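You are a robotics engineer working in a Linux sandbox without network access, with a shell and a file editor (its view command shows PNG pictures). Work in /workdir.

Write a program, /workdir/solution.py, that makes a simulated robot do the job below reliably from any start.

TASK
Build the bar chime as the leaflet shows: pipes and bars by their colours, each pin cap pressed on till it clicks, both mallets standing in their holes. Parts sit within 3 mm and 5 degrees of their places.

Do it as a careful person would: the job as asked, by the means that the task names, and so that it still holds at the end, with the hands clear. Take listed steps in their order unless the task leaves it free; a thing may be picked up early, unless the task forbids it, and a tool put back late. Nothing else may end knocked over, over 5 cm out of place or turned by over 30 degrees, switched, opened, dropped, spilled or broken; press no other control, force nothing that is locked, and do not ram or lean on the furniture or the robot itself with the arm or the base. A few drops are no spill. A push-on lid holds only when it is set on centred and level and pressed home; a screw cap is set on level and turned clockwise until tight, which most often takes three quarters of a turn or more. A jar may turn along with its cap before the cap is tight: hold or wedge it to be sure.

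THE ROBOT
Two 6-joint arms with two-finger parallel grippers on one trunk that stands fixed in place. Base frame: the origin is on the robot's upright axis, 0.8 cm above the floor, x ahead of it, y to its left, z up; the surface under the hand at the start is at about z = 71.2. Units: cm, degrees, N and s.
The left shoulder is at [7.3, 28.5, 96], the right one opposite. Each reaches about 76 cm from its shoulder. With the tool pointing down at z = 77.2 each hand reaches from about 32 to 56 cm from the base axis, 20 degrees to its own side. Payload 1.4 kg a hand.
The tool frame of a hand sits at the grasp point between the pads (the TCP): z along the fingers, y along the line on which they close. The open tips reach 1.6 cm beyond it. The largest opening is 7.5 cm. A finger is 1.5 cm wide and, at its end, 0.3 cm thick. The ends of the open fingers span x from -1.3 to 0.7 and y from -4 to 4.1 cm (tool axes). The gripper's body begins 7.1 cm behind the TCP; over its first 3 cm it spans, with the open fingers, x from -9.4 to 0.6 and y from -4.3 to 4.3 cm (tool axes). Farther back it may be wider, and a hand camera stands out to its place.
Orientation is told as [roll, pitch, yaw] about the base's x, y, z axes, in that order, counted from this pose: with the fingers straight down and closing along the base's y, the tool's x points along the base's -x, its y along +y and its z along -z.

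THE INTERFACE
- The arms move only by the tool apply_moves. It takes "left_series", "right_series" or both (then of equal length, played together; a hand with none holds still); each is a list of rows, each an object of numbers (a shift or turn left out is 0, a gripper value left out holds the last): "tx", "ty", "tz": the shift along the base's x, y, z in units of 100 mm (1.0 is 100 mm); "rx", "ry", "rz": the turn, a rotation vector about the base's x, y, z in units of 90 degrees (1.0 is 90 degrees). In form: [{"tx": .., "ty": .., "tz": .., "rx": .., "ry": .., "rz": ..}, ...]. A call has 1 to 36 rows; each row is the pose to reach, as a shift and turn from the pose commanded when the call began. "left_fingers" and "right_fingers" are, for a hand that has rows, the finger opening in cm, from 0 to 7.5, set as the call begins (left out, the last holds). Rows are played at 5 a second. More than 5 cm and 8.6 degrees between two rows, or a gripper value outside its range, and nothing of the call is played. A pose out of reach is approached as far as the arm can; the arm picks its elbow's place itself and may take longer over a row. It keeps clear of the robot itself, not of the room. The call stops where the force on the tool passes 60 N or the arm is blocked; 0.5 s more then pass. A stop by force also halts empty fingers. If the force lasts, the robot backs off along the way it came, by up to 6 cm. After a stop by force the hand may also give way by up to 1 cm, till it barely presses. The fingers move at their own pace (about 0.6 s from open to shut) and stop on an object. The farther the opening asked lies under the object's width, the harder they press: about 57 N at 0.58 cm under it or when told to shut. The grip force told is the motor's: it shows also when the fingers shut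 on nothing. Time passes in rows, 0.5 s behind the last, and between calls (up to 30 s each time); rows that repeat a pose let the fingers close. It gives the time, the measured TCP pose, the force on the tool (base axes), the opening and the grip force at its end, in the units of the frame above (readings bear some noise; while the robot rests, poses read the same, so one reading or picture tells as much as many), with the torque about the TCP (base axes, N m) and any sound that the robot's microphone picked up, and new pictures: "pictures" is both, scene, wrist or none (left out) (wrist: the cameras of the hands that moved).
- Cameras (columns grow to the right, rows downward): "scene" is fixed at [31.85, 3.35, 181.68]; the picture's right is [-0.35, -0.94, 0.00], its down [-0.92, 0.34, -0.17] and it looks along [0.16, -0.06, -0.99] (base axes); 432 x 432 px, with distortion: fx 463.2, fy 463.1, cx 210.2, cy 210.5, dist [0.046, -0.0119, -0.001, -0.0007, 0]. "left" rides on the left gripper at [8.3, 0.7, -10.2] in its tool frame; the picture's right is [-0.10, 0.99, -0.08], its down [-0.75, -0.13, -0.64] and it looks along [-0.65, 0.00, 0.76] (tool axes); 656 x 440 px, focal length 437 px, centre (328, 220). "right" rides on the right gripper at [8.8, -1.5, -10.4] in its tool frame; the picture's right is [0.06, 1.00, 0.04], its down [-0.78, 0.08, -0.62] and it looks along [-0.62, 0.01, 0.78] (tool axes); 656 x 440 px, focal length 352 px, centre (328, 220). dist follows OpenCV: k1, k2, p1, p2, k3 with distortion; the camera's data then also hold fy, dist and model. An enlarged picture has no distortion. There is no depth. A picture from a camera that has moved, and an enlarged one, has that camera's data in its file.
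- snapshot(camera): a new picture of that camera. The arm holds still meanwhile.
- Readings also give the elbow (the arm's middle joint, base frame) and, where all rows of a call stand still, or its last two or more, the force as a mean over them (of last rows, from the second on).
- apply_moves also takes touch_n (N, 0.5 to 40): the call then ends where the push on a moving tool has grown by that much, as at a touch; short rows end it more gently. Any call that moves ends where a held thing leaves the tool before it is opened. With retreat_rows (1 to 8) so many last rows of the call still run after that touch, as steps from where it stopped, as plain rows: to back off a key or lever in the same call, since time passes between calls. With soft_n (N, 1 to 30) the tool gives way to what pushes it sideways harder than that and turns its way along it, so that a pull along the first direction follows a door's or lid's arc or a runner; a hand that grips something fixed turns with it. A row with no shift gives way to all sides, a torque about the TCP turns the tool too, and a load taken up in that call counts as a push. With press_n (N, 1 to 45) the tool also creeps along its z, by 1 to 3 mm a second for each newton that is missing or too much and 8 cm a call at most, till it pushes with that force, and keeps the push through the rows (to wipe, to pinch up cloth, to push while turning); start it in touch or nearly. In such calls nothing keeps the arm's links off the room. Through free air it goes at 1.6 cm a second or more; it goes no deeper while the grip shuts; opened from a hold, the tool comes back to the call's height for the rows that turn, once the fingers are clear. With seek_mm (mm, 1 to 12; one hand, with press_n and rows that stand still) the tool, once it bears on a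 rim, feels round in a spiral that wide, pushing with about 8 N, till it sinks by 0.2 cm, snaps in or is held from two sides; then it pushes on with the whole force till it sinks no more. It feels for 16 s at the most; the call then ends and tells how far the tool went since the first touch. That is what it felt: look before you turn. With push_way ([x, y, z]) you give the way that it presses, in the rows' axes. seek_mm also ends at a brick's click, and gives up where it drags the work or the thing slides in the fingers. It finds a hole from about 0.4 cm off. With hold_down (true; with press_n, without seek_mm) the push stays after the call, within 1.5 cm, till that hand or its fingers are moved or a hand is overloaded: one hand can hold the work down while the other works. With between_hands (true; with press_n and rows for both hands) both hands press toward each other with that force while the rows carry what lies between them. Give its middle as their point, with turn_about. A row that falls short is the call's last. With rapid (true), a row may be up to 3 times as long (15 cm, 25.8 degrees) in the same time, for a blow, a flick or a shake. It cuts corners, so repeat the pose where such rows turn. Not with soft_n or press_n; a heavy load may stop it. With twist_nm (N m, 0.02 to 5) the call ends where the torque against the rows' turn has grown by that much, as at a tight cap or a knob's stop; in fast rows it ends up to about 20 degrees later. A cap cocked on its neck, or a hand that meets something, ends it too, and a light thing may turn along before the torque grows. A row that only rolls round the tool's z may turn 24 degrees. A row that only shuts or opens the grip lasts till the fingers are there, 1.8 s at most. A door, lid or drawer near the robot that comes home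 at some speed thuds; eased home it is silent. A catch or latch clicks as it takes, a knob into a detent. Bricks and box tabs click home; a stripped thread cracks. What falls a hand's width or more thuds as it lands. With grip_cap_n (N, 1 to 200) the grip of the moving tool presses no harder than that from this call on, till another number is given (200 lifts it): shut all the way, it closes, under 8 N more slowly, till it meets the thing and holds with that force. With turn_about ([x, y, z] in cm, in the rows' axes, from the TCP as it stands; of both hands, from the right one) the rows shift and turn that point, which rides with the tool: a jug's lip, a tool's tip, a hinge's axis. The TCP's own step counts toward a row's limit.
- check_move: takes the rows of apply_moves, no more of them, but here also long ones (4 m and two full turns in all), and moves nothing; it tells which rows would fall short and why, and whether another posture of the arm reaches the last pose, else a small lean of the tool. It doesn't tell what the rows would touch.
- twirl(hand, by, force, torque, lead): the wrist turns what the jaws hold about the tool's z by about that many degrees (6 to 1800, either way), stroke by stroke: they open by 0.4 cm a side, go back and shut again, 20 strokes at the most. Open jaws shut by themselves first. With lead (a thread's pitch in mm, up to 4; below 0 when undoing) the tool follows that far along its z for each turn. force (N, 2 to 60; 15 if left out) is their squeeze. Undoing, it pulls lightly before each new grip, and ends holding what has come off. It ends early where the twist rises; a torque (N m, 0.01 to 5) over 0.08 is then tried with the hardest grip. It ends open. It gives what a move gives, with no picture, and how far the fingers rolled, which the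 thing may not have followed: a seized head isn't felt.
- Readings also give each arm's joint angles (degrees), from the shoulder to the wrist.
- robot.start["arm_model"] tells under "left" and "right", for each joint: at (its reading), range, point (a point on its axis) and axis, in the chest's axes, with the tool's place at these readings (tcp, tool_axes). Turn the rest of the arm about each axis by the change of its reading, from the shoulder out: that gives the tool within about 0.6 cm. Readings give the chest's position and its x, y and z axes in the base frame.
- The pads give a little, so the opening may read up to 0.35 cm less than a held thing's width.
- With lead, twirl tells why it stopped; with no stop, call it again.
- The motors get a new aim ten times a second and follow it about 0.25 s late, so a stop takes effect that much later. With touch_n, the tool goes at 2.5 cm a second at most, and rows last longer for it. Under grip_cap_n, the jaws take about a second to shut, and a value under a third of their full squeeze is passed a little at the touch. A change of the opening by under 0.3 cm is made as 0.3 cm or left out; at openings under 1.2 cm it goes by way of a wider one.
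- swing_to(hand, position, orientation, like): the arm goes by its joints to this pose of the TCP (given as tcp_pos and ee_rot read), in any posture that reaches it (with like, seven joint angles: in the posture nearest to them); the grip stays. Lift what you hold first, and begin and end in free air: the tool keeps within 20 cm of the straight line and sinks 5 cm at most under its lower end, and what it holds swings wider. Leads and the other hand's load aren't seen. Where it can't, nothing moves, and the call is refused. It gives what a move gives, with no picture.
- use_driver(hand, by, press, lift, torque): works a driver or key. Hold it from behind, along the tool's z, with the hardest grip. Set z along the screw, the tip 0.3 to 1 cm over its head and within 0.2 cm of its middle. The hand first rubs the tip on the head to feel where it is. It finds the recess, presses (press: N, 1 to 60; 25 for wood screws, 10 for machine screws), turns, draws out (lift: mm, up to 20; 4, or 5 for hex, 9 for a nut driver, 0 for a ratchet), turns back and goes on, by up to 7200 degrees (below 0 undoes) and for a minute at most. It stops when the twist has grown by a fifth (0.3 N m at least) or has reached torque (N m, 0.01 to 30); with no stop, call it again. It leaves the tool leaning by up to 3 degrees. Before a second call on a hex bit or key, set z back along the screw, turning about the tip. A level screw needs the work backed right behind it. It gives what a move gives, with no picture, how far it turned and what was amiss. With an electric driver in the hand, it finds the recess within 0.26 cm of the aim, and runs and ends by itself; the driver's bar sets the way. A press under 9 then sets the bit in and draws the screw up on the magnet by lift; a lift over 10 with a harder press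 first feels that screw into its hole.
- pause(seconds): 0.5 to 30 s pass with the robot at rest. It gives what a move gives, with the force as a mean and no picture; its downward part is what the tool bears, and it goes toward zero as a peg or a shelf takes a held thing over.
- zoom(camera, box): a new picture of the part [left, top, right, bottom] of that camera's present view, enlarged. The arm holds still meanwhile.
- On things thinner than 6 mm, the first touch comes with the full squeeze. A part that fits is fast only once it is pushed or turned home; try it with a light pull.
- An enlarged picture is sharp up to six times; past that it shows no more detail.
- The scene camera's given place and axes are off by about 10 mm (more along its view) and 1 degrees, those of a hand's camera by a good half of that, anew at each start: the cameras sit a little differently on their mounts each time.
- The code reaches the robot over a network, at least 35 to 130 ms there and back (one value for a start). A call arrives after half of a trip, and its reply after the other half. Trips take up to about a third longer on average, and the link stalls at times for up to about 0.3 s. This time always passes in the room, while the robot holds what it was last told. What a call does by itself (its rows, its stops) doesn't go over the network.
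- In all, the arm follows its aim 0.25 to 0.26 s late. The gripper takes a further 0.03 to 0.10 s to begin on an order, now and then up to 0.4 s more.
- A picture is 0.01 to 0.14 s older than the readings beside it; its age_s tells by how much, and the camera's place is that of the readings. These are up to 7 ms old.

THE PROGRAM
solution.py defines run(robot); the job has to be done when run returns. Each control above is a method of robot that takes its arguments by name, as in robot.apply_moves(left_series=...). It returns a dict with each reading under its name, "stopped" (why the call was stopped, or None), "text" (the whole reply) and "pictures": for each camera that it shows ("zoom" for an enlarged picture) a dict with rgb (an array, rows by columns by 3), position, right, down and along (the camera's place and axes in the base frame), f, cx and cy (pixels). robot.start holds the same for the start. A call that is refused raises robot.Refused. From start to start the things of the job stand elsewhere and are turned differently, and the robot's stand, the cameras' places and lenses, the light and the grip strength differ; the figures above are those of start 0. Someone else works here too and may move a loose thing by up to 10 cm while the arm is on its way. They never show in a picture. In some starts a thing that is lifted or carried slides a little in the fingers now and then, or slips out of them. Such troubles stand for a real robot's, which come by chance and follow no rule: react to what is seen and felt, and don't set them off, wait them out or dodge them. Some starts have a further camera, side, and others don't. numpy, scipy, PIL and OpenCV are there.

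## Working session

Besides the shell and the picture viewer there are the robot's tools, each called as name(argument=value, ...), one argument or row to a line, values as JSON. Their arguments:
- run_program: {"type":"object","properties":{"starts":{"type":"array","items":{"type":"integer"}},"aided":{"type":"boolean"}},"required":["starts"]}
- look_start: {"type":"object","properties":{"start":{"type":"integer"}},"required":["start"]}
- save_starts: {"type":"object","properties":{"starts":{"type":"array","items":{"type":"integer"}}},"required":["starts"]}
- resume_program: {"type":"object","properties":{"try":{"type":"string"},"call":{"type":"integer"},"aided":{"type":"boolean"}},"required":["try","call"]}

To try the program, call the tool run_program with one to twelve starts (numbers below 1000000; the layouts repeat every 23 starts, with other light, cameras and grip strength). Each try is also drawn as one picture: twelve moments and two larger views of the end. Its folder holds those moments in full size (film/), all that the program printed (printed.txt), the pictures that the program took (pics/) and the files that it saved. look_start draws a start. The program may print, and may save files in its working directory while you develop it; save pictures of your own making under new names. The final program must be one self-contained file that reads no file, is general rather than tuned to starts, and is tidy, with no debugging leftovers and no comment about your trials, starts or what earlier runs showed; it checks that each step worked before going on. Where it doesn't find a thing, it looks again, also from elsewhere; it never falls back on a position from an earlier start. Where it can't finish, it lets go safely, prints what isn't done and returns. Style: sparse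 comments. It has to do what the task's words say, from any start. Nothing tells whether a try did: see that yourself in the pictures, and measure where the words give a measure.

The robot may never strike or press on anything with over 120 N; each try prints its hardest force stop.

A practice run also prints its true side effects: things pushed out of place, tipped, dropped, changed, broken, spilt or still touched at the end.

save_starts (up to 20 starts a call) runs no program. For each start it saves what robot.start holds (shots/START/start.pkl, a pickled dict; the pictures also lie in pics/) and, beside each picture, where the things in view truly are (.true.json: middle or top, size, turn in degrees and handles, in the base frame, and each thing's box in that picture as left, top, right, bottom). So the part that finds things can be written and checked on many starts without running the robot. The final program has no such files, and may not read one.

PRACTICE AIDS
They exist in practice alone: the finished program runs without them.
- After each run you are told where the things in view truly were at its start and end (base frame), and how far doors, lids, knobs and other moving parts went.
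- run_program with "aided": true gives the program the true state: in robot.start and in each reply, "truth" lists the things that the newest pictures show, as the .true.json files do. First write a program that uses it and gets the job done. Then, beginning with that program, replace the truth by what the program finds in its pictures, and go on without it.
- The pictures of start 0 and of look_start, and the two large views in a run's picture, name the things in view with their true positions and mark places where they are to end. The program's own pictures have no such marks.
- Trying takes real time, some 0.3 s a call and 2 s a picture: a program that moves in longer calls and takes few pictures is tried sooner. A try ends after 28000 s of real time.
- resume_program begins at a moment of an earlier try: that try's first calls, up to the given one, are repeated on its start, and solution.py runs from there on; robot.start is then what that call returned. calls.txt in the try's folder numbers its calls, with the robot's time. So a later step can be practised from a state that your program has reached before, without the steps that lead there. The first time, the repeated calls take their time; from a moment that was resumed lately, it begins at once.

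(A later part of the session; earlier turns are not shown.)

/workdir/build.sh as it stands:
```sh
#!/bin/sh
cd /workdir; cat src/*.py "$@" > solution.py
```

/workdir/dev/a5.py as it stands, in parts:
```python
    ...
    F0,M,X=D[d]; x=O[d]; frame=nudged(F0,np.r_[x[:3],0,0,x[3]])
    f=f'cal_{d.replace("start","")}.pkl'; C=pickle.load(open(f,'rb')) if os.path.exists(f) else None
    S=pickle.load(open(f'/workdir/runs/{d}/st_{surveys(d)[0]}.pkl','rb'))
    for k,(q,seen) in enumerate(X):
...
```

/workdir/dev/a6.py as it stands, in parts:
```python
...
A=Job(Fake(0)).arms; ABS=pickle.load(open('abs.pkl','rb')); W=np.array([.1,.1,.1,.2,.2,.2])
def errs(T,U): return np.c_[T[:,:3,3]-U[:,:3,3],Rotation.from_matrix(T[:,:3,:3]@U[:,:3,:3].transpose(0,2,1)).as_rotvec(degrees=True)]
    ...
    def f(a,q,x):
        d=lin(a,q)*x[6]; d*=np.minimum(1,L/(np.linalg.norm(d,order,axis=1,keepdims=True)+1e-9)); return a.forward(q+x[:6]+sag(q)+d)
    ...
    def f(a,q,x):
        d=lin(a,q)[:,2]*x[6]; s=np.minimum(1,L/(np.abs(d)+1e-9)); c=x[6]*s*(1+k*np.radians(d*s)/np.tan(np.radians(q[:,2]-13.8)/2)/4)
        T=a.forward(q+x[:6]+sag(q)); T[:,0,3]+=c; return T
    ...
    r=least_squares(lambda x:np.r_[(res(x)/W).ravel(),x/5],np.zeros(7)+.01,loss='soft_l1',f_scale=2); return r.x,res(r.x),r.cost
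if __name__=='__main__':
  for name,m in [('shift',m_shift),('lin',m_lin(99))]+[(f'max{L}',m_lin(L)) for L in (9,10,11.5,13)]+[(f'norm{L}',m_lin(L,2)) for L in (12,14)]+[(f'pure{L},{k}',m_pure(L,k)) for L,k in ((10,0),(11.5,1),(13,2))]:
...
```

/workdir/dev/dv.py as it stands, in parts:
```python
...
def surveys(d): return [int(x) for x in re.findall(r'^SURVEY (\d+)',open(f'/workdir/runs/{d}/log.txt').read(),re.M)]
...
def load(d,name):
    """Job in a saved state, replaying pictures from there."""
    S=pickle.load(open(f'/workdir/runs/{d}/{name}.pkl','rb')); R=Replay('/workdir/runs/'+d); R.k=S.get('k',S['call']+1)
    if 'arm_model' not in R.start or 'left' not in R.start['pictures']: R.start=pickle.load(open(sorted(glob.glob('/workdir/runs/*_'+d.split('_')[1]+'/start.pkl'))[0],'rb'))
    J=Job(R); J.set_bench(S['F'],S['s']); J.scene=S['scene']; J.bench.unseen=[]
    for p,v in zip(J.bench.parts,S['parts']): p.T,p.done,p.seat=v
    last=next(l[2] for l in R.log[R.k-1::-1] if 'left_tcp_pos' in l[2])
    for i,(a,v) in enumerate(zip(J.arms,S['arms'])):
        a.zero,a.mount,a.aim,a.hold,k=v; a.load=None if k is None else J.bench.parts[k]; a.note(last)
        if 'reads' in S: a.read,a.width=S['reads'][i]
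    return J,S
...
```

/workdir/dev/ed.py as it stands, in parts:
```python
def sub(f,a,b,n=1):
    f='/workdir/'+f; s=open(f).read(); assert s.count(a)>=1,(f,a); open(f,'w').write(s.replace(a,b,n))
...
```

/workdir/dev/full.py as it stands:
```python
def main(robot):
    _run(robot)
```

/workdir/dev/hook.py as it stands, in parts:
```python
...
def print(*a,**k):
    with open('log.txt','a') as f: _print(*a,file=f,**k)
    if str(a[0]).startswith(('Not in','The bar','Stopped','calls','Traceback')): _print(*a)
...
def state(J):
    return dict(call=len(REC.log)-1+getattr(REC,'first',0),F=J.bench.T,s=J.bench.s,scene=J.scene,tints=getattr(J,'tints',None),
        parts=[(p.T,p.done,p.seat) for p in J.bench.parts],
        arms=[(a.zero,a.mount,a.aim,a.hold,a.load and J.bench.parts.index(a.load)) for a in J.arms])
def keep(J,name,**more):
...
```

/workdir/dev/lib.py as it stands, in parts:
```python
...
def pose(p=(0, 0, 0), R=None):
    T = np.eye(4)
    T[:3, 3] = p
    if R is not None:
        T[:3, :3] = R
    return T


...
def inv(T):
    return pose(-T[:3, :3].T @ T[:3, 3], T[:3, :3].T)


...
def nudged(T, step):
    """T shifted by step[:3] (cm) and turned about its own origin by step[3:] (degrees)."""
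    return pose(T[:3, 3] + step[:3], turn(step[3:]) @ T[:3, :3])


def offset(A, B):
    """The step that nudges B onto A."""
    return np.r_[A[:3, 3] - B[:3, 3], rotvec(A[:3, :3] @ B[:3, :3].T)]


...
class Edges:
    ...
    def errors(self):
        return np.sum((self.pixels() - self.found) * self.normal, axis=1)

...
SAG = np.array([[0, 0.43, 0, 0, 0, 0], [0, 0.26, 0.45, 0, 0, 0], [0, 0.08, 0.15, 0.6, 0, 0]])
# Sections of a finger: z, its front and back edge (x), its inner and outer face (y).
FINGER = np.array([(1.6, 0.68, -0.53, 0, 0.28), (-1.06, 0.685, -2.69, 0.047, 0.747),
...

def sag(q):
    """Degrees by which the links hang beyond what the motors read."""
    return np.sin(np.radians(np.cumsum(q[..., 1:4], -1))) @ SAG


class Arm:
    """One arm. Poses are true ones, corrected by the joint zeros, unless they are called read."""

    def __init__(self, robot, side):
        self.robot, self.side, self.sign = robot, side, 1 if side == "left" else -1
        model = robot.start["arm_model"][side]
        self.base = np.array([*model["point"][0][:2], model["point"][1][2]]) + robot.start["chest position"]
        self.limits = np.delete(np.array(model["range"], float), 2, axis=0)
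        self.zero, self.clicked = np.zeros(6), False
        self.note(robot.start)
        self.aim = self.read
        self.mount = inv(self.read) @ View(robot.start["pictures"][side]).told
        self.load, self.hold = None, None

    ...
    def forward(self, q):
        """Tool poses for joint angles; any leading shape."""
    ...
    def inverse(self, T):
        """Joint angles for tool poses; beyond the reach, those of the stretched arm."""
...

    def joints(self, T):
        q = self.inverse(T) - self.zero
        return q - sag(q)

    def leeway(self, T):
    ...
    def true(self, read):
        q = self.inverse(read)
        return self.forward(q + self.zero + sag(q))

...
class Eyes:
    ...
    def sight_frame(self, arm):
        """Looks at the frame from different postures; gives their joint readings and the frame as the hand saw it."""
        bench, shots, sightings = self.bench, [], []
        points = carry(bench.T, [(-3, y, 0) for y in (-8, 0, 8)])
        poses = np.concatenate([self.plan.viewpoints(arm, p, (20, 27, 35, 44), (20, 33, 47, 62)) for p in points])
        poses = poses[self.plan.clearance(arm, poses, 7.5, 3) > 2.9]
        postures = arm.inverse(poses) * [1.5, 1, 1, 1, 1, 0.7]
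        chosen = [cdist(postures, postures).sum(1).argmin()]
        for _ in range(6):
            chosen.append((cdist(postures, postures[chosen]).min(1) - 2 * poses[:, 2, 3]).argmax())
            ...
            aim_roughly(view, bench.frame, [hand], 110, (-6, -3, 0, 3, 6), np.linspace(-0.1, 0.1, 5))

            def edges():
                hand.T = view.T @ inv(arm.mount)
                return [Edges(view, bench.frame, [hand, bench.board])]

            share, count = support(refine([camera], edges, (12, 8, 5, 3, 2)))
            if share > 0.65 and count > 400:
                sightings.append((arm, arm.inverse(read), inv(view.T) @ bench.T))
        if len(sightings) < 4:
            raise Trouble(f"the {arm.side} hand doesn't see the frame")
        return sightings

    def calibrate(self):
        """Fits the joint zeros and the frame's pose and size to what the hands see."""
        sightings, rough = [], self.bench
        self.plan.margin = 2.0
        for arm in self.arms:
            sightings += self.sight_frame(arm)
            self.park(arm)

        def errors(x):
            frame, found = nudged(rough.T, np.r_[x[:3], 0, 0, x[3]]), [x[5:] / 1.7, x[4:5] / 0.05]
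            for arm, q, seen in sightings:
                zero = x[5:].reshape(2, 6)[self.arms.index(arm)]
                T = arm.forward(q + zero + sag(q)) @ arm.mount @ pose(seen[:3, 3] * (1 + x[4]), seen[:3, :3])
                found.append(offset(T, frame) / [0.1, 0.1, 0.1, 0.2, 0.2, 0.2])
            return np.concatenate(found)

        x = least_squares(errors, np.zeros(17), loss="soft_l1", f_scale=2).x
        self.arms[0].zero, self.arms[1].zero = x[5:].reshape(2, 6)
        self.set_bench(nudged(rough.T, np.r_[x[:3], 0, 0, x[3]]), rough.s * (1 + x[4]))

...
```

```bash
cd /workdir; cat src/5_plan.py
```

```text
# ---------------------------------------------------------------- planning

SLACK, RISE, CLEAR = 0.55, 3.2, 1.3
Move = namedtuple("Move", "arm grip pick place target")


class Planner:
    """Chooses grips, ways and viewpoints that the arms reach without touching anything."""

    def __init__(self, bench, arms):
        self.bench, self.arms, self.margin, self.failed = bench, arms, 0.0, []

    def other(self, arm):
        return self.arms[arm is self.arms[0]]

    def apart(self, arm, spheres, others):
        """The least gap between an arm's spheres and the other arm at any of the poses others."""
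        other = self.other(arm)
        centres, radii = other.spheres(np.array(others), other.width)
        few = (radii > 1) | (np.arange(len(radii)) % 6 == 0)
        mine = (spheres[1] > 1) | (np.arange(len(spheres[1])) % 6 == 0)
        own = spheres[0][..., mine, :]
        gaps = cdist(own.reshape(-1, 3), centres[:, few].reshape(-1, 3)) - np.tile(radii[few], len(others))
        return (gaps.min(1).reshape(own.shape[:-1]) - spheres[1][mine]).min(-1)

    def clearance(self, arm, T, width, most=2.0):
        spheres, other = arm.spheres(T, width), self.other(arm)
        things = self.bench.gaps(*spheres, arm.load, most + self.margin).min(-1)
        return np.minimum(things, self.apart(arm, spheres, [other.true(other.aim)]) - 2) - self.margin

    def way_out(self, arm, T, width):
        """The lowest pose straight over T that is well clear of things."""
        poses = np.array([raised(T, h) for h in np.arange(0, 14, 0.5)])
        poses = poses[:max(np.argmax(np.r_[arm.leeway(poses) < 0.5, True]), 1)]
        gaps = np.maximum(self.clearance(arm, poses, width), -0.5 - self.margin)
        gaps = gaps[:np.argmax(np.r_[gaps < min(gaps[0], 0.3) - 0.2, True])]
        return poses[np.argmax(np.minimum(gaps, CLEAR))]

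    def route(self, arm, goal, width, clear=CLEAR):
        """Rows from the arm's present aim to goal."""
        start = arm.true(arm.aim)
        ends = [self.way_out(arm, T, width) for T in (start, goal)]
        first, last = arm.inverse(np.array(ends))
        bases = arm.forward([first, last, (first + last) / 2])
        lifted = arm.inverse(np.array([raised(T, h) for T in bases for h in (0, 3, 6, 10, 15, 21)]))
        drawn_in = [(heading, *posture, *wrist) for heading, *_ in lifted[::6]
                    for posture in ((0, 90, 55), (-35, 125, 65), (-20, 80, 50)) for wrist in (first[4:], last[4:])]
        tipped = [q - (0, angle, 0, 0, 0, 0) for q in lifted[[0, 1, 6, 7, 12]] for angle in (8, 18, 32)]
        turned = [q - (angle, tip, 0, 0, 0, 0) for q in (first, last) for angle in (-12, 12) for tip in (3, 16)]
        stops = arm.forward(np.vstack([lifted, drawn_in, tipped, turned]))
        stops = stops[arm.leeway(stops) > 0.5]
        stops = np.concatenate([ends, stops[self.clearance(arm, stops, width) > clear]])
        q, places = arm.inverse(stops), stops[:, :3, 3]
        lengths = cdist(places, places) + 0.25 * cdist(q, q) + 6
        least = self.clearance(arm, stops[:2], width) - 0.15

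        @functools.cache
        def free(a, b):
            T = arm.forward(np.linspace(q[a], q[b], int(lengths[a, b] / 1.2)))
            needed = np.minimum((least + 0.1 * cdist(T[:, :3, 3], places[:2])).min(1), clear)
            return (self.clearance(arm, T, width) > needed).all()

        while True:
            before, path = dijkstra(lengths, indices=1, return_predecessors=True)[1], [0]
            if before[0] < 0 and clear == CLEAR:
                return self.route(arm, goal, width, CLEAR / 2)
            if before[0] < 0:
                raise Trouble(f"no free way for the {arm.side} arm")
            while path[-1] != 1:
                path.append(before[path[-1]])
            blocked = next((leg for leg in zip(path, path[1:]) if not free(*leg)), None)
            if blocked is None:
                break
            lengths[blocked[::-1]] = 0
        rows = arm.line(start, ends[0], 1.5) if ends[0][2, 3] > start[2, 3] else []
        for a, b in zip(path, path[1:]):
            rows += arm.sweep(stops[a], stops[b])
        return rows + (arm.line(ends[1], goal, 1.5) if ends[1][2, 3] > goal[2, 3] else [])

    def berth(self, arm, eye=None):
        """The folded pose that is farthest from the other arm, or that hides the least from a camera at eye."""
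        headings = np.arange(30, -91, -10)
        poses = arm.forward([(heading, *FOLDED) for heading in headings])
        centres, radii = arm.spheres(poses, 7.5)
        merit = np.minimum.accumulate(self.bench.room.gaps(centres, radii, 2 + self.margin).min(-1))
        if eye is not None:
            ahead = (centres - eye) @ unit(self.bench.area() - eye).T
            hides = np.sum((centres - eye) ** 2, -1)[..., None] - ahead ** 2 < (radii[:, None] + 2) ** 2
            merit -= hides.any(1).mean(1)
        return poses[np.argmax(merit - np.abs(headings + 30) / 1e4)]

    def viewpoints(self, arm, point, distances, elevations):
        """Free tool poses from which the hand's camera looks at point."""
        poses = []
        for distance, elevation, yaw in itertools.product(distances, elevations, range(-120, 121, 12)):
            R = facing(yaw, 63 - elevation)
            eye = point - distance * facing(yaw, 90 - elevation)[:, 2]
            poses.append(pose(eye - R @ arm.mount[:3, 3], R))
        poses = np.array(poses)
        poses = poses[arm.leeway(poses) > 5]
        room = self.bench.gaps(*arm.spheres(poses, 7.5), None, 4 + self.margin).min(-1)
        return poses[room > 3 + self.margin]

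    def lookout(self, holder, T, point):
        """A pose from which the other hand sees point from the side while the holder goes down to T."""
        arm = self.other(holder)
        poses = self.viewpoints(arm, point, (24, 30, 37, 45, 54, 64), (14, 22, 32, 45))
        if len(poses):
            poses = poses[self.apart(arm, arm.spheres(poses, 7.5), [T, raised(holder.T, 2)]) > 4.5]
        if not len(poses):
            raise Trouble("no place to look from")
        eyes = (poses @ arm.mount)[:, :3, 3]
        ring = point + [(x, y, 0.6) for x in (-0.5, 0.5) for y in (-0.5, 0.5)]
        lines = np.linspace(ring, eyes[:, None], 70, axis=2)[:, :, 3:]
        blockers = self.bench.bodies(holder.load) + [holder.hand()]
        seen = np.all([body.gaps(lines, 0.0, 1).min(-1) > 0.1 for body in blockers], axis=0).mean(1)
        sideways = np.abs(unit(eyes - point) @ T[:3, 1])
        stretch = np.linalg.norm(poses[:, :3, 3] - arm.base, axis=1)
        travel = np.linalg.norm(poses[:, :3, 3] - arm.T[:3, 3], axis=1)
        distance = np.linalg.norm(eyes - point, axis=1)
        return poses[np.argmax(3 * seen + 3 * np.minimum(sideways, 0.8) - (2 * stretch + 2 * distance + travel) / 100)]

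    def pushes(self, point):
        """Arms and tool poses with the shut fingertips on point, those that strain the joints least first."""
        found = []
        for arm, tilt in itertools.product(self.arms, (10, 17, 24, 31, 38, 45)):
            T = pose(point, facing(np.degrees(np.arctan2(*(point - arm.base)[1::-1])), tilt)) @ pose(-TIP)
            if min(arm.leeway(T), arm.leeway(raised(T, RISE))) > 2:
                found.append((np.abs(arm.pushing(T, TIP, 1) - arm.joints(T)).sum(), arm, T))
        if not found:
            raise Trouble("no fingertip gets there")
        return [push[1:] for push in sorted(found, key=lambda push: push[0])]

    def stroke(self, bar):
        """An arm, a tool pose at the upper edge of a bar that stands on its edge, and the freer way to push it."""
        strokes = []
        for x, side in itertools.product((0, -4, 4), (1, -1)):
            way = 2.2 * side * unit(bar.T[:3, 2] * [1, 1, 0])
            fallen = carry(bar.T, bar.spheres[:, :3] * [1, 0, 0]) + way - UP * 0.8
            room = np.sum(self.bench.gaps(fallen, 0.4, bar, 1.5))
            with suppress(Trouble):
                for arm, T in self.pushes(carry(bar.T, (x, 0, 0)) + UP * 0.5):
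                    spheres = arm.spheres(np.array([pose(k * way) @ T for k in (-1, 0, 1)]), 0)
                    gap = self.bench.gaps(*spheres, bar, 0.8).min()
                    if gap > 0.1:
                        strokes.append((room + gap - abs(x) / 20, arm, T, way))
        if not strokes:
            self.bench.misses.append((bar.name, bar.T[:3, 3]))
            raise Trouble(f"no hand gets to the {bar.name}")
        return max(strokes, key=lambda stroke: stroke[0])[1:]

    def stances(self, part, T, shifts=(UP * RISE,), picking=False):
        """For each arm and grip: the cost of holding the part at T and the best tool pose for it.

        The hand also has to get to these shifts from there. When picking, its camera should see the part, and
        it may lean sideways by a skew; the part then turns into the fingers as they shut.
        """
        turns = np.array(list(itertools.product(part.spins, (0, -7, 7, -14, 14) if picking else (0,))))
        tools = np.array([spun(T, spin) @ pose(R=turn((skew, 0, 0))) for spin, skew in turns])[:, None] @ part.grips
        costs, chosen, above = [], [], shifts[-1] * UP
        passed = np.unique([0 * UP, above / 2, above, *shifts[-2:]], axis=0)
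        graze = 0.9 if self.bench.times_missed(part, T) else 0.4
        for arm in self.arms:
            leeway = np.minimum(arm.leeway(tools), arm.leeway(pose(shifts[-1]) @ tools))
            q = arm.joints(tools)
            cost = (np.maximum(9 - leeway, 0) / 6) ** 2 + ((q[..., 4] - 90) / 70) ** 2 + (q[..., 5] / 120) ** 2
            cost += abs(turns[:, 1:]) / 3
            cost[(leeway < 1) | (tools[..., 2, 2] > 0.1)] = np.inf
            for shift in passed:
                possible = np.isfinite(cost)
                spheres = arm.spheres(pose(shift) @ tools[possible], part.width + 2 * SLACK, loaded=False)
                gaps = self.bench.gaps(*spheres, part, 1.0)
                tight = np.sum((1 - gaps) ** 2 + 25 * np.maximum(0.1 - gaps, 0), -1)
                cost[possible] += np.where(gaps.min(-1) > -graze, (2 - shift.any()) * tight, np.inf)
            if picking:
                sight_lines = np.linspace(T[:3, 3], (raised(tools, RISE) @ arm.mount)[..., :3, 3], 16, axis=-2)
                cost += 3 * (self.bench.frame.gaps(sight_lines[..., 2:, :], 0.4, 1).min(-1) < 0)
            costs.append(cost.min(0))
            chosen.append(tools[cost.argmin(0), np.arange(len(part.grips))])
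        return np.array(costs), np.array(chosen)

    def stopovers(self, part, rests, count):
        """Free spots on the mat, near both arms, where the part can be put down and gripped anew."""
        bench = self.bench
        points = carry(bench.T, [(x, y, bench.mat_z - bench.deck_z)
                                 for x in np.arange(-22, 6, 1.5) for y in np.arange(-39, 40, 1.5)])
        points = points[bench.off_mat(points) < -2]
        far = cdist(points[:, :2], [arm.base[:2] for arm in self.arms]).max(1)
        spots = []
        for R, height in rests:
            centres = points[:, None] + part.spheres[:, :3] @ R.T + UP * height
            level = centres * [1, 1, 0] + UP * (bench.mat_z + 0.5)
            things = [b for b in bench.bodies(part) if b not in (bench.board, bench.room)]
            things.append(Body(bench.board.solids[1:], bench.T))
            room = np.min([b.gaps(level, part.spheres[:, 3], 4.0).min(-1) for b in things], axis=0)
            merit = np.where((room > 1) & (bench.off_mat(centres).max(-1) < 3), room - far / 4, -np.inf)
            for _ in range(count):
                best = merit.argmax()
                if np.isfinite(merit[best]):
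                    spots.append(pose(points[best] + UP * height, R))
                    merit[np.linalg.norm(points - points[best], axis=1) < 5] = -np.inf
        return spots

    def way_down(self, arm):
        """A move that puts what the arm holds down on the mat."""
        part, side = arm.load, self.arms.index(arm)
        grip = np.abs(part.grips - inv(arm.hold)).sum((1, 2)).argmin()
        for rests in (part.set_downs[:1], part.set_downs[1:]):
            tables = [(*self.stances(part, T), T) for T in self.stopovers(part, rests, 5)]
            for costs, tools, T in sorted(tables, key=lambda table: table[0][side, grip]):
                if np.isfinite(costs[side, grip]):
                    return Move(arm, part.grips[grip], None, tools[side, grip], T)
        raise Trouble(f"no room to put the {part.name} down")

    def next_move(self, part):
        """The first move of the cheapest way to the part's seat, by stopovers if need be."""
        seat = raised(self.bench.T @ part.seat, part.drop)
        places = [part.T, seat]
        tables = [self.stances(part, part.T, self.bench.lift_off(part), picking=True),
                  self.stances(part, seat, [UP * (part.entry - part.drop + 2.6)])]
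        grip_costs = np.tile(part.grip_costs + 1.5, (2, 1))
        for k, move in enumerate(self.failed):
            likeness = np.maximum(part.grips[:, :3, 2] @ move.grip[:3, 2], 0) ** 30
            grip_costs[self.arms.index(move.arm)] += 4 * k * likeness
        for rests, count, enough in (([], 0, 7), (part.set_downs[:1], 5, 16), (part.set_downs[1:], 2, 30),
                                     (part.set_downs, 12, 0)):
            spots = self.stopovers(part, rests, count)
            places += spots
            tables += [self.stances(part, T) for T in spots]
            costs = np.array([cost for cost, _ in tables])
            legs = costs[:, None] + costs[None] + grip_costs
            total, before = dijkstra(legs.min((2, 3)), indices=1, return_predecessors=True)
            if total[0] < enough:
                break
        if not np.isfinite(total[0]):
            self.bench.misses.append((part.name, part.T[:3, 3]))
            raise Trouble(f"no grip reaches the {part.name}")
        then = before[0]
        side, grip = np.unravel_index(legs[0, then].argmin(), costs.shape[1:])
        return Move(self.arms[side], part.grips[grip], tables[0][1][side, grip], tables[then][1][side, grip],
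                    None if then == 1 else places[then])
```

```bash
cd /workdir/dev; cat ed.py; cp -r ../src src_042; python - <<'E'
from ed import *
sub('../src/3_arm.py','''def sag(q):
    """Degrees by which the links hang beyond what the motors read."""
    return np.sin(np.radians(np.cumsum(q[..., 1:4], -1))) @ SAG


''','')
sub('../src/3_arm.py','''        self.zero, self.clicked = np.zeros(6), False''','''        self.bias, self.clicked = np.zeros(7), False''')
sub('../src/3_arm.py','''Poses are true ones, corrected by the joint zeros, unless''','''Poses are true ones, corrected for the bias of its readings, unless''')
sub('../src/3_arm.py','''    def joints(self, T):
        q = self.inverse(T) - self.zero
        return q - sag(q)
''','''    def excess(self, q):
        """Degrees by which the joints stand beyond the readings q: by their zeros, their sag and a shift ahead."""
        sag = np.sin(np.radians(np.cumsum(q[..., 1:4], -1))) @ SAG
        ahead = 100 * (self.inverse(pose((self.bias[6] / 100, 0, 0)) @ self.forward(q)) - q)
        return self.bias[:6] + sag + ahead / np.maximum(np.abs(ahead).max(-1, keepdims=True) / 9, 1)

    def joints(self, T):
        """The readings at which the tool is truly at T."""
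        q = true = self.inverse(T)
        for _ in range(4):
            q = true - self.excess(q)
        return q
''')
sub('../src/3_arm.py','self.forward(q + self.zero + sag(q))','self.forward(q + self.excess(q))')
sub('../src/6_eyes.py','''        """Fits the joint zeros and the frame's''','''        """Fits the arms' biases and the frame's''')
sub('../src/6_eyes.py','''            frame, found = nudged(rough.T, np.r_[x[:3], 0, 0, x[3]]), [x[5:] / 1.7, x[4:5] / 0.05]
            for arm, q, seen in sightings:
                zero = x[5:].reshape(2, 6)[self.arms.index(arm)]
                T = arm.forward(q + zero + sag(q)) @ arm.mount @ pose(seen[:3, 3] * (1 + x[4]), seen[:3, :3])
                found.append(offset(T, frame) / [0.1, 0.1, 0.1, 0.2, 0.2, 0.2])
            return np.concatenate(found)

        x = least_squares(errors, np.zeros(17), loss="soft_l1", f_scale=2).x
        self.arms[0].zero, self.arms[1].zero = x[5:].reshape(2, 6)
''','''            frame, found = nudged(rough.T, np.r_[x[:3], 0, 0, x[3]]), [x[5:], x[4:5] / 0.05]
            self.arms[0].bias, self.arms[1].bias = x[5:].reshape(2, 7) @ BIASES
            for arm, read, seen in sightings:
                T = arm.true(read) @ arm.mount @ pose(seen[:3, 3] * (1 + x[4]), seen[:3, :3])
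                found.append(offset(T, frame) / [0.1, 0.1, 0.1, 0.2, 0.2, 0.2])
            return np.concatenate(found)

        x = least_squares(errors, np.zeros(19), loss="soft_l1", f_scale=2).x
        errors(x)
''')
sub('../src/6_eyes.py','sightings.append((arm, arm.inverse(read), inv(view.T) @ bench.T))','sightings.append((arm, read, inv(view.T) @ bench.T))')
sub('../src/6_eyes.py','gives their joint readings and the frame','gives their readings and the frame')
E
cat > a8.py <<'E'
from a6 import *
import itertools
O=pickle.load(open('a4.pkl','rb'))
def prior(s0,s1,s2,sc,tie=1):
    B=np.diag([s0,s1,s2,3.5,2,2,sc]).astype(float); B[1:4,6]=.42*np.diag(B)[1:4]*tie; B[4,0]=.42*2*tie; B[5,0]=-.1*2*tie; return B
def cal(C,B):
    def err(x):
        frame=nudged(C[1],np.r_[x[:3],0,0,x[3]]); f=[x[5:],x[4:5]/.05]; A[0].bias,A[1].bias=x[5:].reshape(2,7)@B
        for k in (0,1):
            q=np.array([r[1] for r in C[0] if r[0]==k]); s=np.array([r[2] for r in C[0] if r[0]==k]); s[:,:3,3]*=1+x[4]
            T=A[k].forward(q+A[k].excess(q))@C[3][k]@s; f.append((errs(T,np.tile(frame,(len(T),1,1)))/W).ravel())
        return np.concatenate(f)
    r=least_squares(err,np.zeros(19),loss='soft_l1',f_scale=2); err(r.x); return r.x,nudged(C[1],np.r_[r.x[:3],0,0,r.x[3]]),r
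if __name__=='__main__':
  for name,B in [('old',np.diag([1.7]*6+[1e-3])),('free',np.diag([1.2,1,1,4,2,2,2.])),('tie',prior(.4,.7,.8,.4)),('tight',prior(.25,.5,.6,.3))]:
    out=[];fr=[]
    for d in O:
        C=pickle.load(open(f'cal_{d.replace("start","")}.pkl','rb')); x,F,r=cal(C,B); S=pickle.load(open(f'/workdir/runs/{d}/st_{surveys(d)[0]}.pkl','rb')); Ft=nudged(S['F'],np.r_[O[d][:3],0,0,O[d][3]]); fr.append(offset(F,Ft))
        for k in (0,1):
            q,T,c=ABS[d,k]; e=errs(F@inv(Ft)@T[~c],A[k].forward(q+A[k].excess(q))[~c]); out.append((np.sqrt((e[:,:3]**2).sum(1).mean()),np.linalg.norm(e[:,:3],axis=1).max(),np.sqrt((e[:,3:]**2).sum(1).mean())))
    out=np.array(out); print(name,out.mean(0),'\n   rms',out[:,0],'\n   max',out[:,1],'\n   frame rms',np.sqrt((np.array(fr)**2).mean(0)),r.nfev,r.status)
E
cat ../src/*.py > lib.py; python a8.py
```

```text
def sub(f,a,b,n=1):
    f='/workdir/'+f; s=open(f).read(); assert s.count(a)>=1,(f,a); open(f,'w').write(s.replace(a,b,n))
def between(f,a,b,new):
    f='/workdir/'+f; s=open(f).read(); i=s.index(a); j=s.index(b,i+1) if b else len(s); open(f,'w').write(s[:i]+new+s[j:])Traceback (most recent call last):
  File "<stdin>", line 2, in <module>
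  File "/workdir/dev/ed.py", line 2, in sub
    f='/workdir/'+f; s=open(f).read(); assert s.count(a)>=1,(f,a); open(f,'w').write(s.replace(a,b,n))
                       ~~~~^^^
FileNotFoundError: [Errno 2] No such file or directory: '/workdir/../src/3_arm.py'
Traceback (most recent call last):
  File "/workdir/dev/a8.py", line 18, in <module>
    C=pickle.load(open(f'cal_{d.replace("start","")}.pkl','rb')); x,F,r=cal(C,B); S=pickle.load(open(f'/workdir/runs/{d}/st_{surveys(d)[0]}.pkl','rb')); Ft=nudged(S['F'],np.r_[O[d][:3],0,0,O[d][3]]); fr.append(offset(F,Ft))
                                                                        ~~~^^^^^
  File "/workdir/dev/a8.py", line 13, in cal
    r=least_squares(err,np.zeros(19),loss='soft_l1',f_scale=2); err(r.x); return r.x,nudged(C[1],np.r_[r.x[:3],0,0,r.x[3]]),r
  File "/workdir/dev/a8.py", line 11, in err
    T=A[k].forward(q+A[k].excess(q))@C[3][k]@s; f.append((errs(T,np.tile(frame,(len(T),1,1)))/W).ravel())
                     ^^^^^^^^^^^
AttributeError: 'Arm' object has no attribute 'excess'
```

```bash
cd /workdir/dev; python - <<'E'
from ed import *
sub('src/3_arm.py','''def sag(q):
    """Degrees by which the links hang beyond what the motors read."""
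    return np.sin(np.radians(np.cumsum(q[..., 1:4], -1))) @ SAG


''','')
sub('src/3_arm.py','''        self.zero, self.clicked = np.zeros(6), False''','''        self.bias, self.clicked = np.zeros(7), False''')
sub('src/3_arm.py','''Poses are true ones, corrected by the joint zeros, unless''','''Poses are true ones, corrected for the bias of its readings, unless''')
sub('src/3_arm.py','''    def joints(self, T):
        q = self.inverse(T) - self.zero
        return q - sag(q)
''','''    def excess(self, q):
        """Degrees by which the joints stand beyond the readings q: by their zeros, their sag and a shift ahead."""
        sag = np.sin(np.radians(np.cumsum(q[..., 1:4], -1))) @ SAG
        ahead = 100 * (self.inverse(pose((self.bias[6] / 100, 0, 0)) @ self.forward(q)) - q)
        return self.bias[:6] + sag + ahead / np.maximum(np.abs(ahead).max(-1, keepdims=True) / 9, 1)

    def joints(self, T):
        """The readings at which the tool is truly at T."""
        q = true = self.inverse(T)
        for _ in range(4):
            q = true - self.excess(q)
        return q
''')
sub('src/3_arm.py','self.forward(q + self.zero + sag(q))','self.forward(q + self.excess(q))')
sub('src/6_eyes.py','''        """Fits the joint zeros and the frame's''','''        """Fits the arms' biases and the frame's''')
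sub('src/6_eyes.py','''            frame, found = nudged(rough.T, np.r_[x[:3], 0, 0, x[3]]), [x[5:] / 1.7, x[4:5] / 0.05]
            for arm, q, seen in sightings:
                zero = x[5:].reshape(2, 6)[self.arms.index(arm)]
                T = arm.forward(q + zero + sag(q)) @ arm.mount @ pose(seen[:3, 3] * (1 + x[4]), seen[:3, :3])
                found.append(offset(T, frame) / [0.1, 0.1, 0.1, 0.2, 0.2, 0.2])
            return np.concatenate(found)

        x = least_squares(errors, np.zeros(17), loss="soft_l1", f_scale=2).x
        self.arms[0].zero, self.arms[1].zero = x[5:].reshape(2, 6)
''','''            frame, found = nudged(rough.T, np.r_[x[:3], 0, 0, x[3]]), [x[5:], x[4:5] / 0.05]
            self.arms[0].bias, self.arms[1].bias = x[5:].reshape(2, 7) @ BIASES
            for arm, read, seen in sightings:
                T = arm.true(read) @ arm.mount @ pose(seen[:3, 3] * (1 + x[4]), seen[:3, :3])
                found.append(offset(T, frame) / [0.1, 0.1, 0.1, 0.2, 0.2, 0.2])
            return np.concatenate(found)

        x = least_squares(errors, np.zeros(19), loss="soft_l1", f_scale=2).x
        self.arms[0].bias, self.arms[1].bias = x[5:].reshape(2, 7) @ BIASES
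''')
sub('src/6_eyes.py','sightings.append((arm, arm.inverse(read), inv(view.T) @ bench.T))','sightings.append((arm, read, inv(view.T) @ bench.T))')
sub('src/6_eyes.py','gives their joint readings and the frame','gives their readings and the frame')
E
cat ../src/*.py > lib.py; python a5.py >/dev/null 2>&1; python a8.py
```

```text
old [0.26 0.49 0.36] 
   rms [0.19 0.28 0.2  0.89 0.21 0.29 0.12 0.25 0.19 0.24 0.15 0.32 0.19 0.18] 
   max [0.35 0.4  0.27 1.87 0.52 0.57 0.18 0.37 0.34 0.46 0.27 0.47 0.41 0.35] 
   frame rms [1.19 1.2  0.12 0.   0.   1.65] 28 4
free [0.22 0.41 0.35] 
   rms [0.16 0.2  0.18 0.27 0.12 0.3  0.26 0.28 0.19 0.29 0.16 0.31 0.19 0.19] 
   max [0.3  0.28 0.23 0.51 0.22 0.53 0.79 0.45 0.33 0.49 0.28 0.49 0.41 0.37] 
   frame rms [1.1  0.51 0.17 0.   0.   0.54] 33 2
tie [0.2  0.36 0.35] 
   rms [0.16 0.2  0.18 0.27 0.11 0.27 0.11 0.25 0.19 0.28 0.15 0.31 0.18 0.18] 
   max [0.32 0.29 0.24 0.52 0.19 0.52 0.15 0.42 0.33 0.48 0.27 0.5  0.41 0.34] 
   frame rms [0.33 0.08 0.17 0.   0.   0.2 ] 25 2
tight [0.2  0.36 0.35] 
   rms [0.17 0.19 0.18 0.28 0.12 0.27 0.1  0.25 0.18 0.28 0.15 0.31 0.18 0.18] 
   max [0.33 0.29 0.25 0.53 0.22 0.52 0.15 0.42 0.32 0.46 0.27 0.49 0.4  0.33] 
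   frame rms [0.3  0.06 0.18 0.   0.   0.21] 22 2
```

```bash
cd /workdir/dev; python - <<'E'
from ed import *
sub('src/3_arm.py','''# Sections of a finger''','''# How the biases (six joint zeros and a shift ahead) vary together: the fingertips stay about where they are read.
BIASES = np.diag([0.4, 0.7, 0.8, 3.5, 2, 2, 0.4])
BIASES[1:4, 6], BIASES[4:6, 0] = (0.3, 0.34, 1.47), (0.84, -0.2)
# Sections of a finger''')
sub('dev/hook.py','arms=[(a.zero,','arms=[(a.bias,')
sub('dev/hook.py','a.zero,a.mount,a.aim,a.hold,k=v;','a.bias,a.mount,a.aim,a.hold,k=v; a.bias=np.r_[a.bias,0][:7];')
sub('dev/dv.py','a.zero,a.mount,a.aim,a.hold,k=v;','a.bias,a.mount,a.aim,a.hold,k=v; a.bias=np.r_[a.bias,0][:7];')
E
cat ../src/*.py > lib.py; cat > a9.py <<'E'
from a8 import *
for f in sorted(glob.glob('cal_0*.pkl')):
    C=pickle.load(open(f,'rb')); x0,F0,r0=cal(C,np.diag([1.7]*6+[1e-3])); x,F,r=cal(C,BIASES)
    print(f[4:-4],len(C[0]),'cost %.0f -> %.0f'%(r0.cost,r.cost),A[0].bias.round(1),A[1].bias.round(1),'maxsig %.1f'%np.abs(x[5:]).max())
rng=np.random.default_rng(0); a=A[1]
for b in ([1.3,0,0,7.4,2,-1,3.4],[-1.3,0,0,-7.4,2,-1,-3.4],[0,0,0,2,2,-1,.9],[0,0,0,-2,2,-1,-.9]):
    a.bias=np.array(b); q=rng.uniform([-60,-30,31,-60,20,-110],[70,70,145,85,160,110],(4000,6)); q=q[np.abs(a.inverse(a.forward(q))-q).max(1)<.01]
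    q=q[26.4*np.sin(np.radians(q[:,1]))+25.2*np.sin(np.radians(q[:,1]+q[:,2]-13.8))>8]
    T=a.true(a.forward(q)); t=time.time(); p=a.joints(T); t=time.time()-t; e=np.abs(errs(a.true(a.forward(p)),T)); m=e[:,:3].max(1); print(len(q),'%.3f s'%t,np.percentile(m,[50,90,99,100]),np.percentile(np.abs(p-q).max(1),[50,90,99,100])); print(np.c_[q,m][np.argsort(-m)[[0,5,20,60]]].round(2))
E
python a9.py
```

```text
028_23 14 cost 27 -> 28 [ 1.  -0.6  0.2 -1.   3.  -0.4 -0.2] [-0.9 -0.5  0.  -1.7 -1.9 -0.8 -0.8] maxsig 1.5
028_25 14 cost 22 -> 22 [-1.1 -0.5 -0.4  1.3 -2.2  0.9 -0.1] [ 0.4 -0.5 -0.4  0.3  0.9 -2.2 -0.1] maxsig 1.1
028_27 14 cost 34 -> 35 [ 0.3 -0.4 -0.3  1.1  1.4  1.2 -0. ] [-0.1 -0.5  0.1  2.1  0.2 -1.7  0.6] maxsig 0.9
028_28 14 cost 33 -> 32 [-1.3 -0.2 -0.3  2.4 -2.1  2.6  0.5] [-0.4 -0.5 -0.4  3.1 -0.6 -1.   0.9] maxsig 1.3
028_30 14 cost 59 -> 46 [ 0.1 -0.7  0.5  0.5  1.  -0.8  0.7] [-0.7 -0.1  0.6  4.1 -2.3 -2.4  2.2] maxsig 1.3
028_32 14 cost 30 -> 32 [-0.6 -0.8  0.4  0.9 -1.  -1.5  0.2] [-0.2 -0.3 -0.2  2.1 -0.4 -1.   0.4] maxsig 1.2
032_29 13 cost 38 -> 30 [-0.9 -0.7  0.6  4.4 -2.5 -2.9  2. ] [ 0.1 -0.3 -0.6 -0.4  0.4 -1.8 -0.4] maxsig 1.5
032_31 14 cost 28 -> 26 [-1.1 -0.5  0.1 -0.  -2.1 -0.9 -0.2] [-0.2 -0.6 -0.3 -3.   0.1  2.7 -1.6] maxsig 1.3
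032_33 14 cost 33 -> 34 [-0.  -0.8  0.3 -1.1 -0.2 -2.9 -0.4] [-0.2 -0.2 -0.1  0.2  0.2  2.3 -0.1] maxsig 1.4
032_34 14 cost 28 -> 25 [-0.8 -0.7 -0.1  1.3 -1.1  1.9  0.4] [ 0.6 -0.3 -0.3  3.2  2.1  2.3  1.2] maxsig 1.2
032_47 14 cost 38 -> 39 [ 0.3 -0.8  0.3  0.6  1.1 -1.6  0.3] [-0.8 -0.   0.1  0.9 -1.5  1.9  0. ] maxsig 1.2
032_49 14 cost 30 -> 31 [ 0.2 -0.7 -0.3 -1.3  0.6 -1.7 -0.6] [-0.6 -0.4 -0.  -1.5 -1.1  1.4 -0.8] maxsig 0.9
039_103 14 cost 24 -> 22 [-0.7 -0.8  0.1  1.1 -1.1  2.1  0.2] [ 0.6 -0.1 -0.   2.8  2.   2.2  1. ] maxsig 1.1
039_98 14 cost 47 -> 39 [-0.9 -0.6  0.6  4.3 -2.6 -3.   2. ] [-0.  -0.4 -0.2 -0.7  0.2 -1.9 -0.3] maxsig 1.5
039_99 14 cost 44 -> 43 [ 0.2 -0.8  0.2  0.9  1.  -0.9  0.1] [-0.7 -0.1  0.6  4.  -2.3 -2.3  1.4] maxsig 1.2
040_100 14 cost 31 -> 29 [-1.  -0.5 -0.1  0.2 -2.1 -0.9 -0.2] [-0.4 -0.5 -0.6 -3.   0.   2.6 -1.9] maxsig 1.3
040_120 14 cost 35 -> 34 [-1.3 -0.4 -0.2  2.4 -2.   2.7  0.5] [-0.4 -0.5 -0.4  3.1 -0.6 -1.1  0.9] maxsig 1.4
042_16 14 cost 37 -> 19 [ 0.1 -0.5 -0.1 -0.5  0.6 -0.3 -0.1] [-0.5 -0.4  0.5  4.6 -1.2  2.4  2.2] maxsig 1.3
042_17 13 cost 88 -> 37 [-0.4 -0.6 -0.   1.5 -0.3  0.1  0.6] [ 1.1 -0.2  0.3  7.3  1.9 -1.4  3.3] maxsig 2.1
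3641 0.057 s [0.   0.   0.01 3.63] [  0.     0.     0.05 365.33]
[[-52.15  62.32 132.93  67.87 101.53 -18.56   3.63]
 [-55.43  63.21 131.77  70.51  41.03 -17.16   3.08]
 [-43.91 -12.66  68.   -10.34  20.4   14.38   0.01]
 [-45.22  21.1  135.04  58.39 153.88 109.28   0.01]]
3630 0.051 s [0.   0.   0.01 0.03] [0.   0.   0.04 0.3 ]
[[ 36.81  -4.59  47.15  23.66 156.68 -48.26   0.03]
 [ -5.68 -11.76  57.77 -57.45  65.67 -75.38   0.02]
 [ 58.23  14.9   35.14 -31.87  65.14 -61.98   0.01]
 [ 20.61  30.47 139.31  62.31  21.13 -11.27   0.  ]]
3617 0.049 s [0.   0.   0.   3.03] [  0.     0.     0.05 367.13]
[[-23.5   66.24 126.78  76.03 122.25 -55.4    3.03]
 [ 14.01  21.33  32.89  -2.69  60.   107.44   0.  ]
 [ 47.4   58.73  36.47 -46.52  57.71 105.63   0.  ]
 [ -6.58  54.    41.98  16.32  58.83  86.57   0.  ]]
3623 0.054 s [0.   0.   0.   0.01] [0.   0.   0.05 0.26]
[[ -11.57   34.55   31.25   10.    149.67   22.2     0.01]
 [ -23.22   44.49   33.67   31.93   35.15   26.92    0.01]
 [   4.62   64.8    41.06   30.71   27.39 -109.38    0.  ]
 [ -21.5    34.09   36.33  -13.41   90.48    7.57    0.  ]]
```

```bash
cd /workdir/dev; time timeout 550 python p2.py "[2,17]" 2>&1 | tail -15; cd ..; ./build.sh dev/hook.py dev/full.py; awk 'length>120' src/*.py; grep -n "sag(\|\.zero\b" src/*.py dev/hook.py dev/full.py
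```

```text
2 r0>l32(0.9) l45(0.9) r45(0.9) r39(0.9) r32(0.9) r32(0.9) | l25s-2(1.0) l25s-2(0.9) l32s-2(1.0) l32s-2(1.0) r32s-2(0.9) r25s-2(0.9) | l25(0.8) r25(1.0) l32(1.0) r18(0.9) l18(0.9) l18(0.8) | r50(0.7) l60(0.4) 1650 29
Traceback (most recent call last):
  File "/workdir/dev/p2.py", line 7, in <module>
    t0=time.time(); J=true_job(i); B=J.bench; P=J.plan; out=[]
                      ~~~~~~~~^^^
  File "/workdir/dev/dv.py", line 49, in true_job
    O=pickle.load(open('/workdir/dev/cal7.pkl','rb'))[i]
      ~~~~~~~~~~~~~~~~~~~~~~~~~~~~~~~~~~~~~~~~~~~~~~~^^^
KeyError: 17
real	0m29.381s
user	0m37.936s
sys	0m0.594s
```

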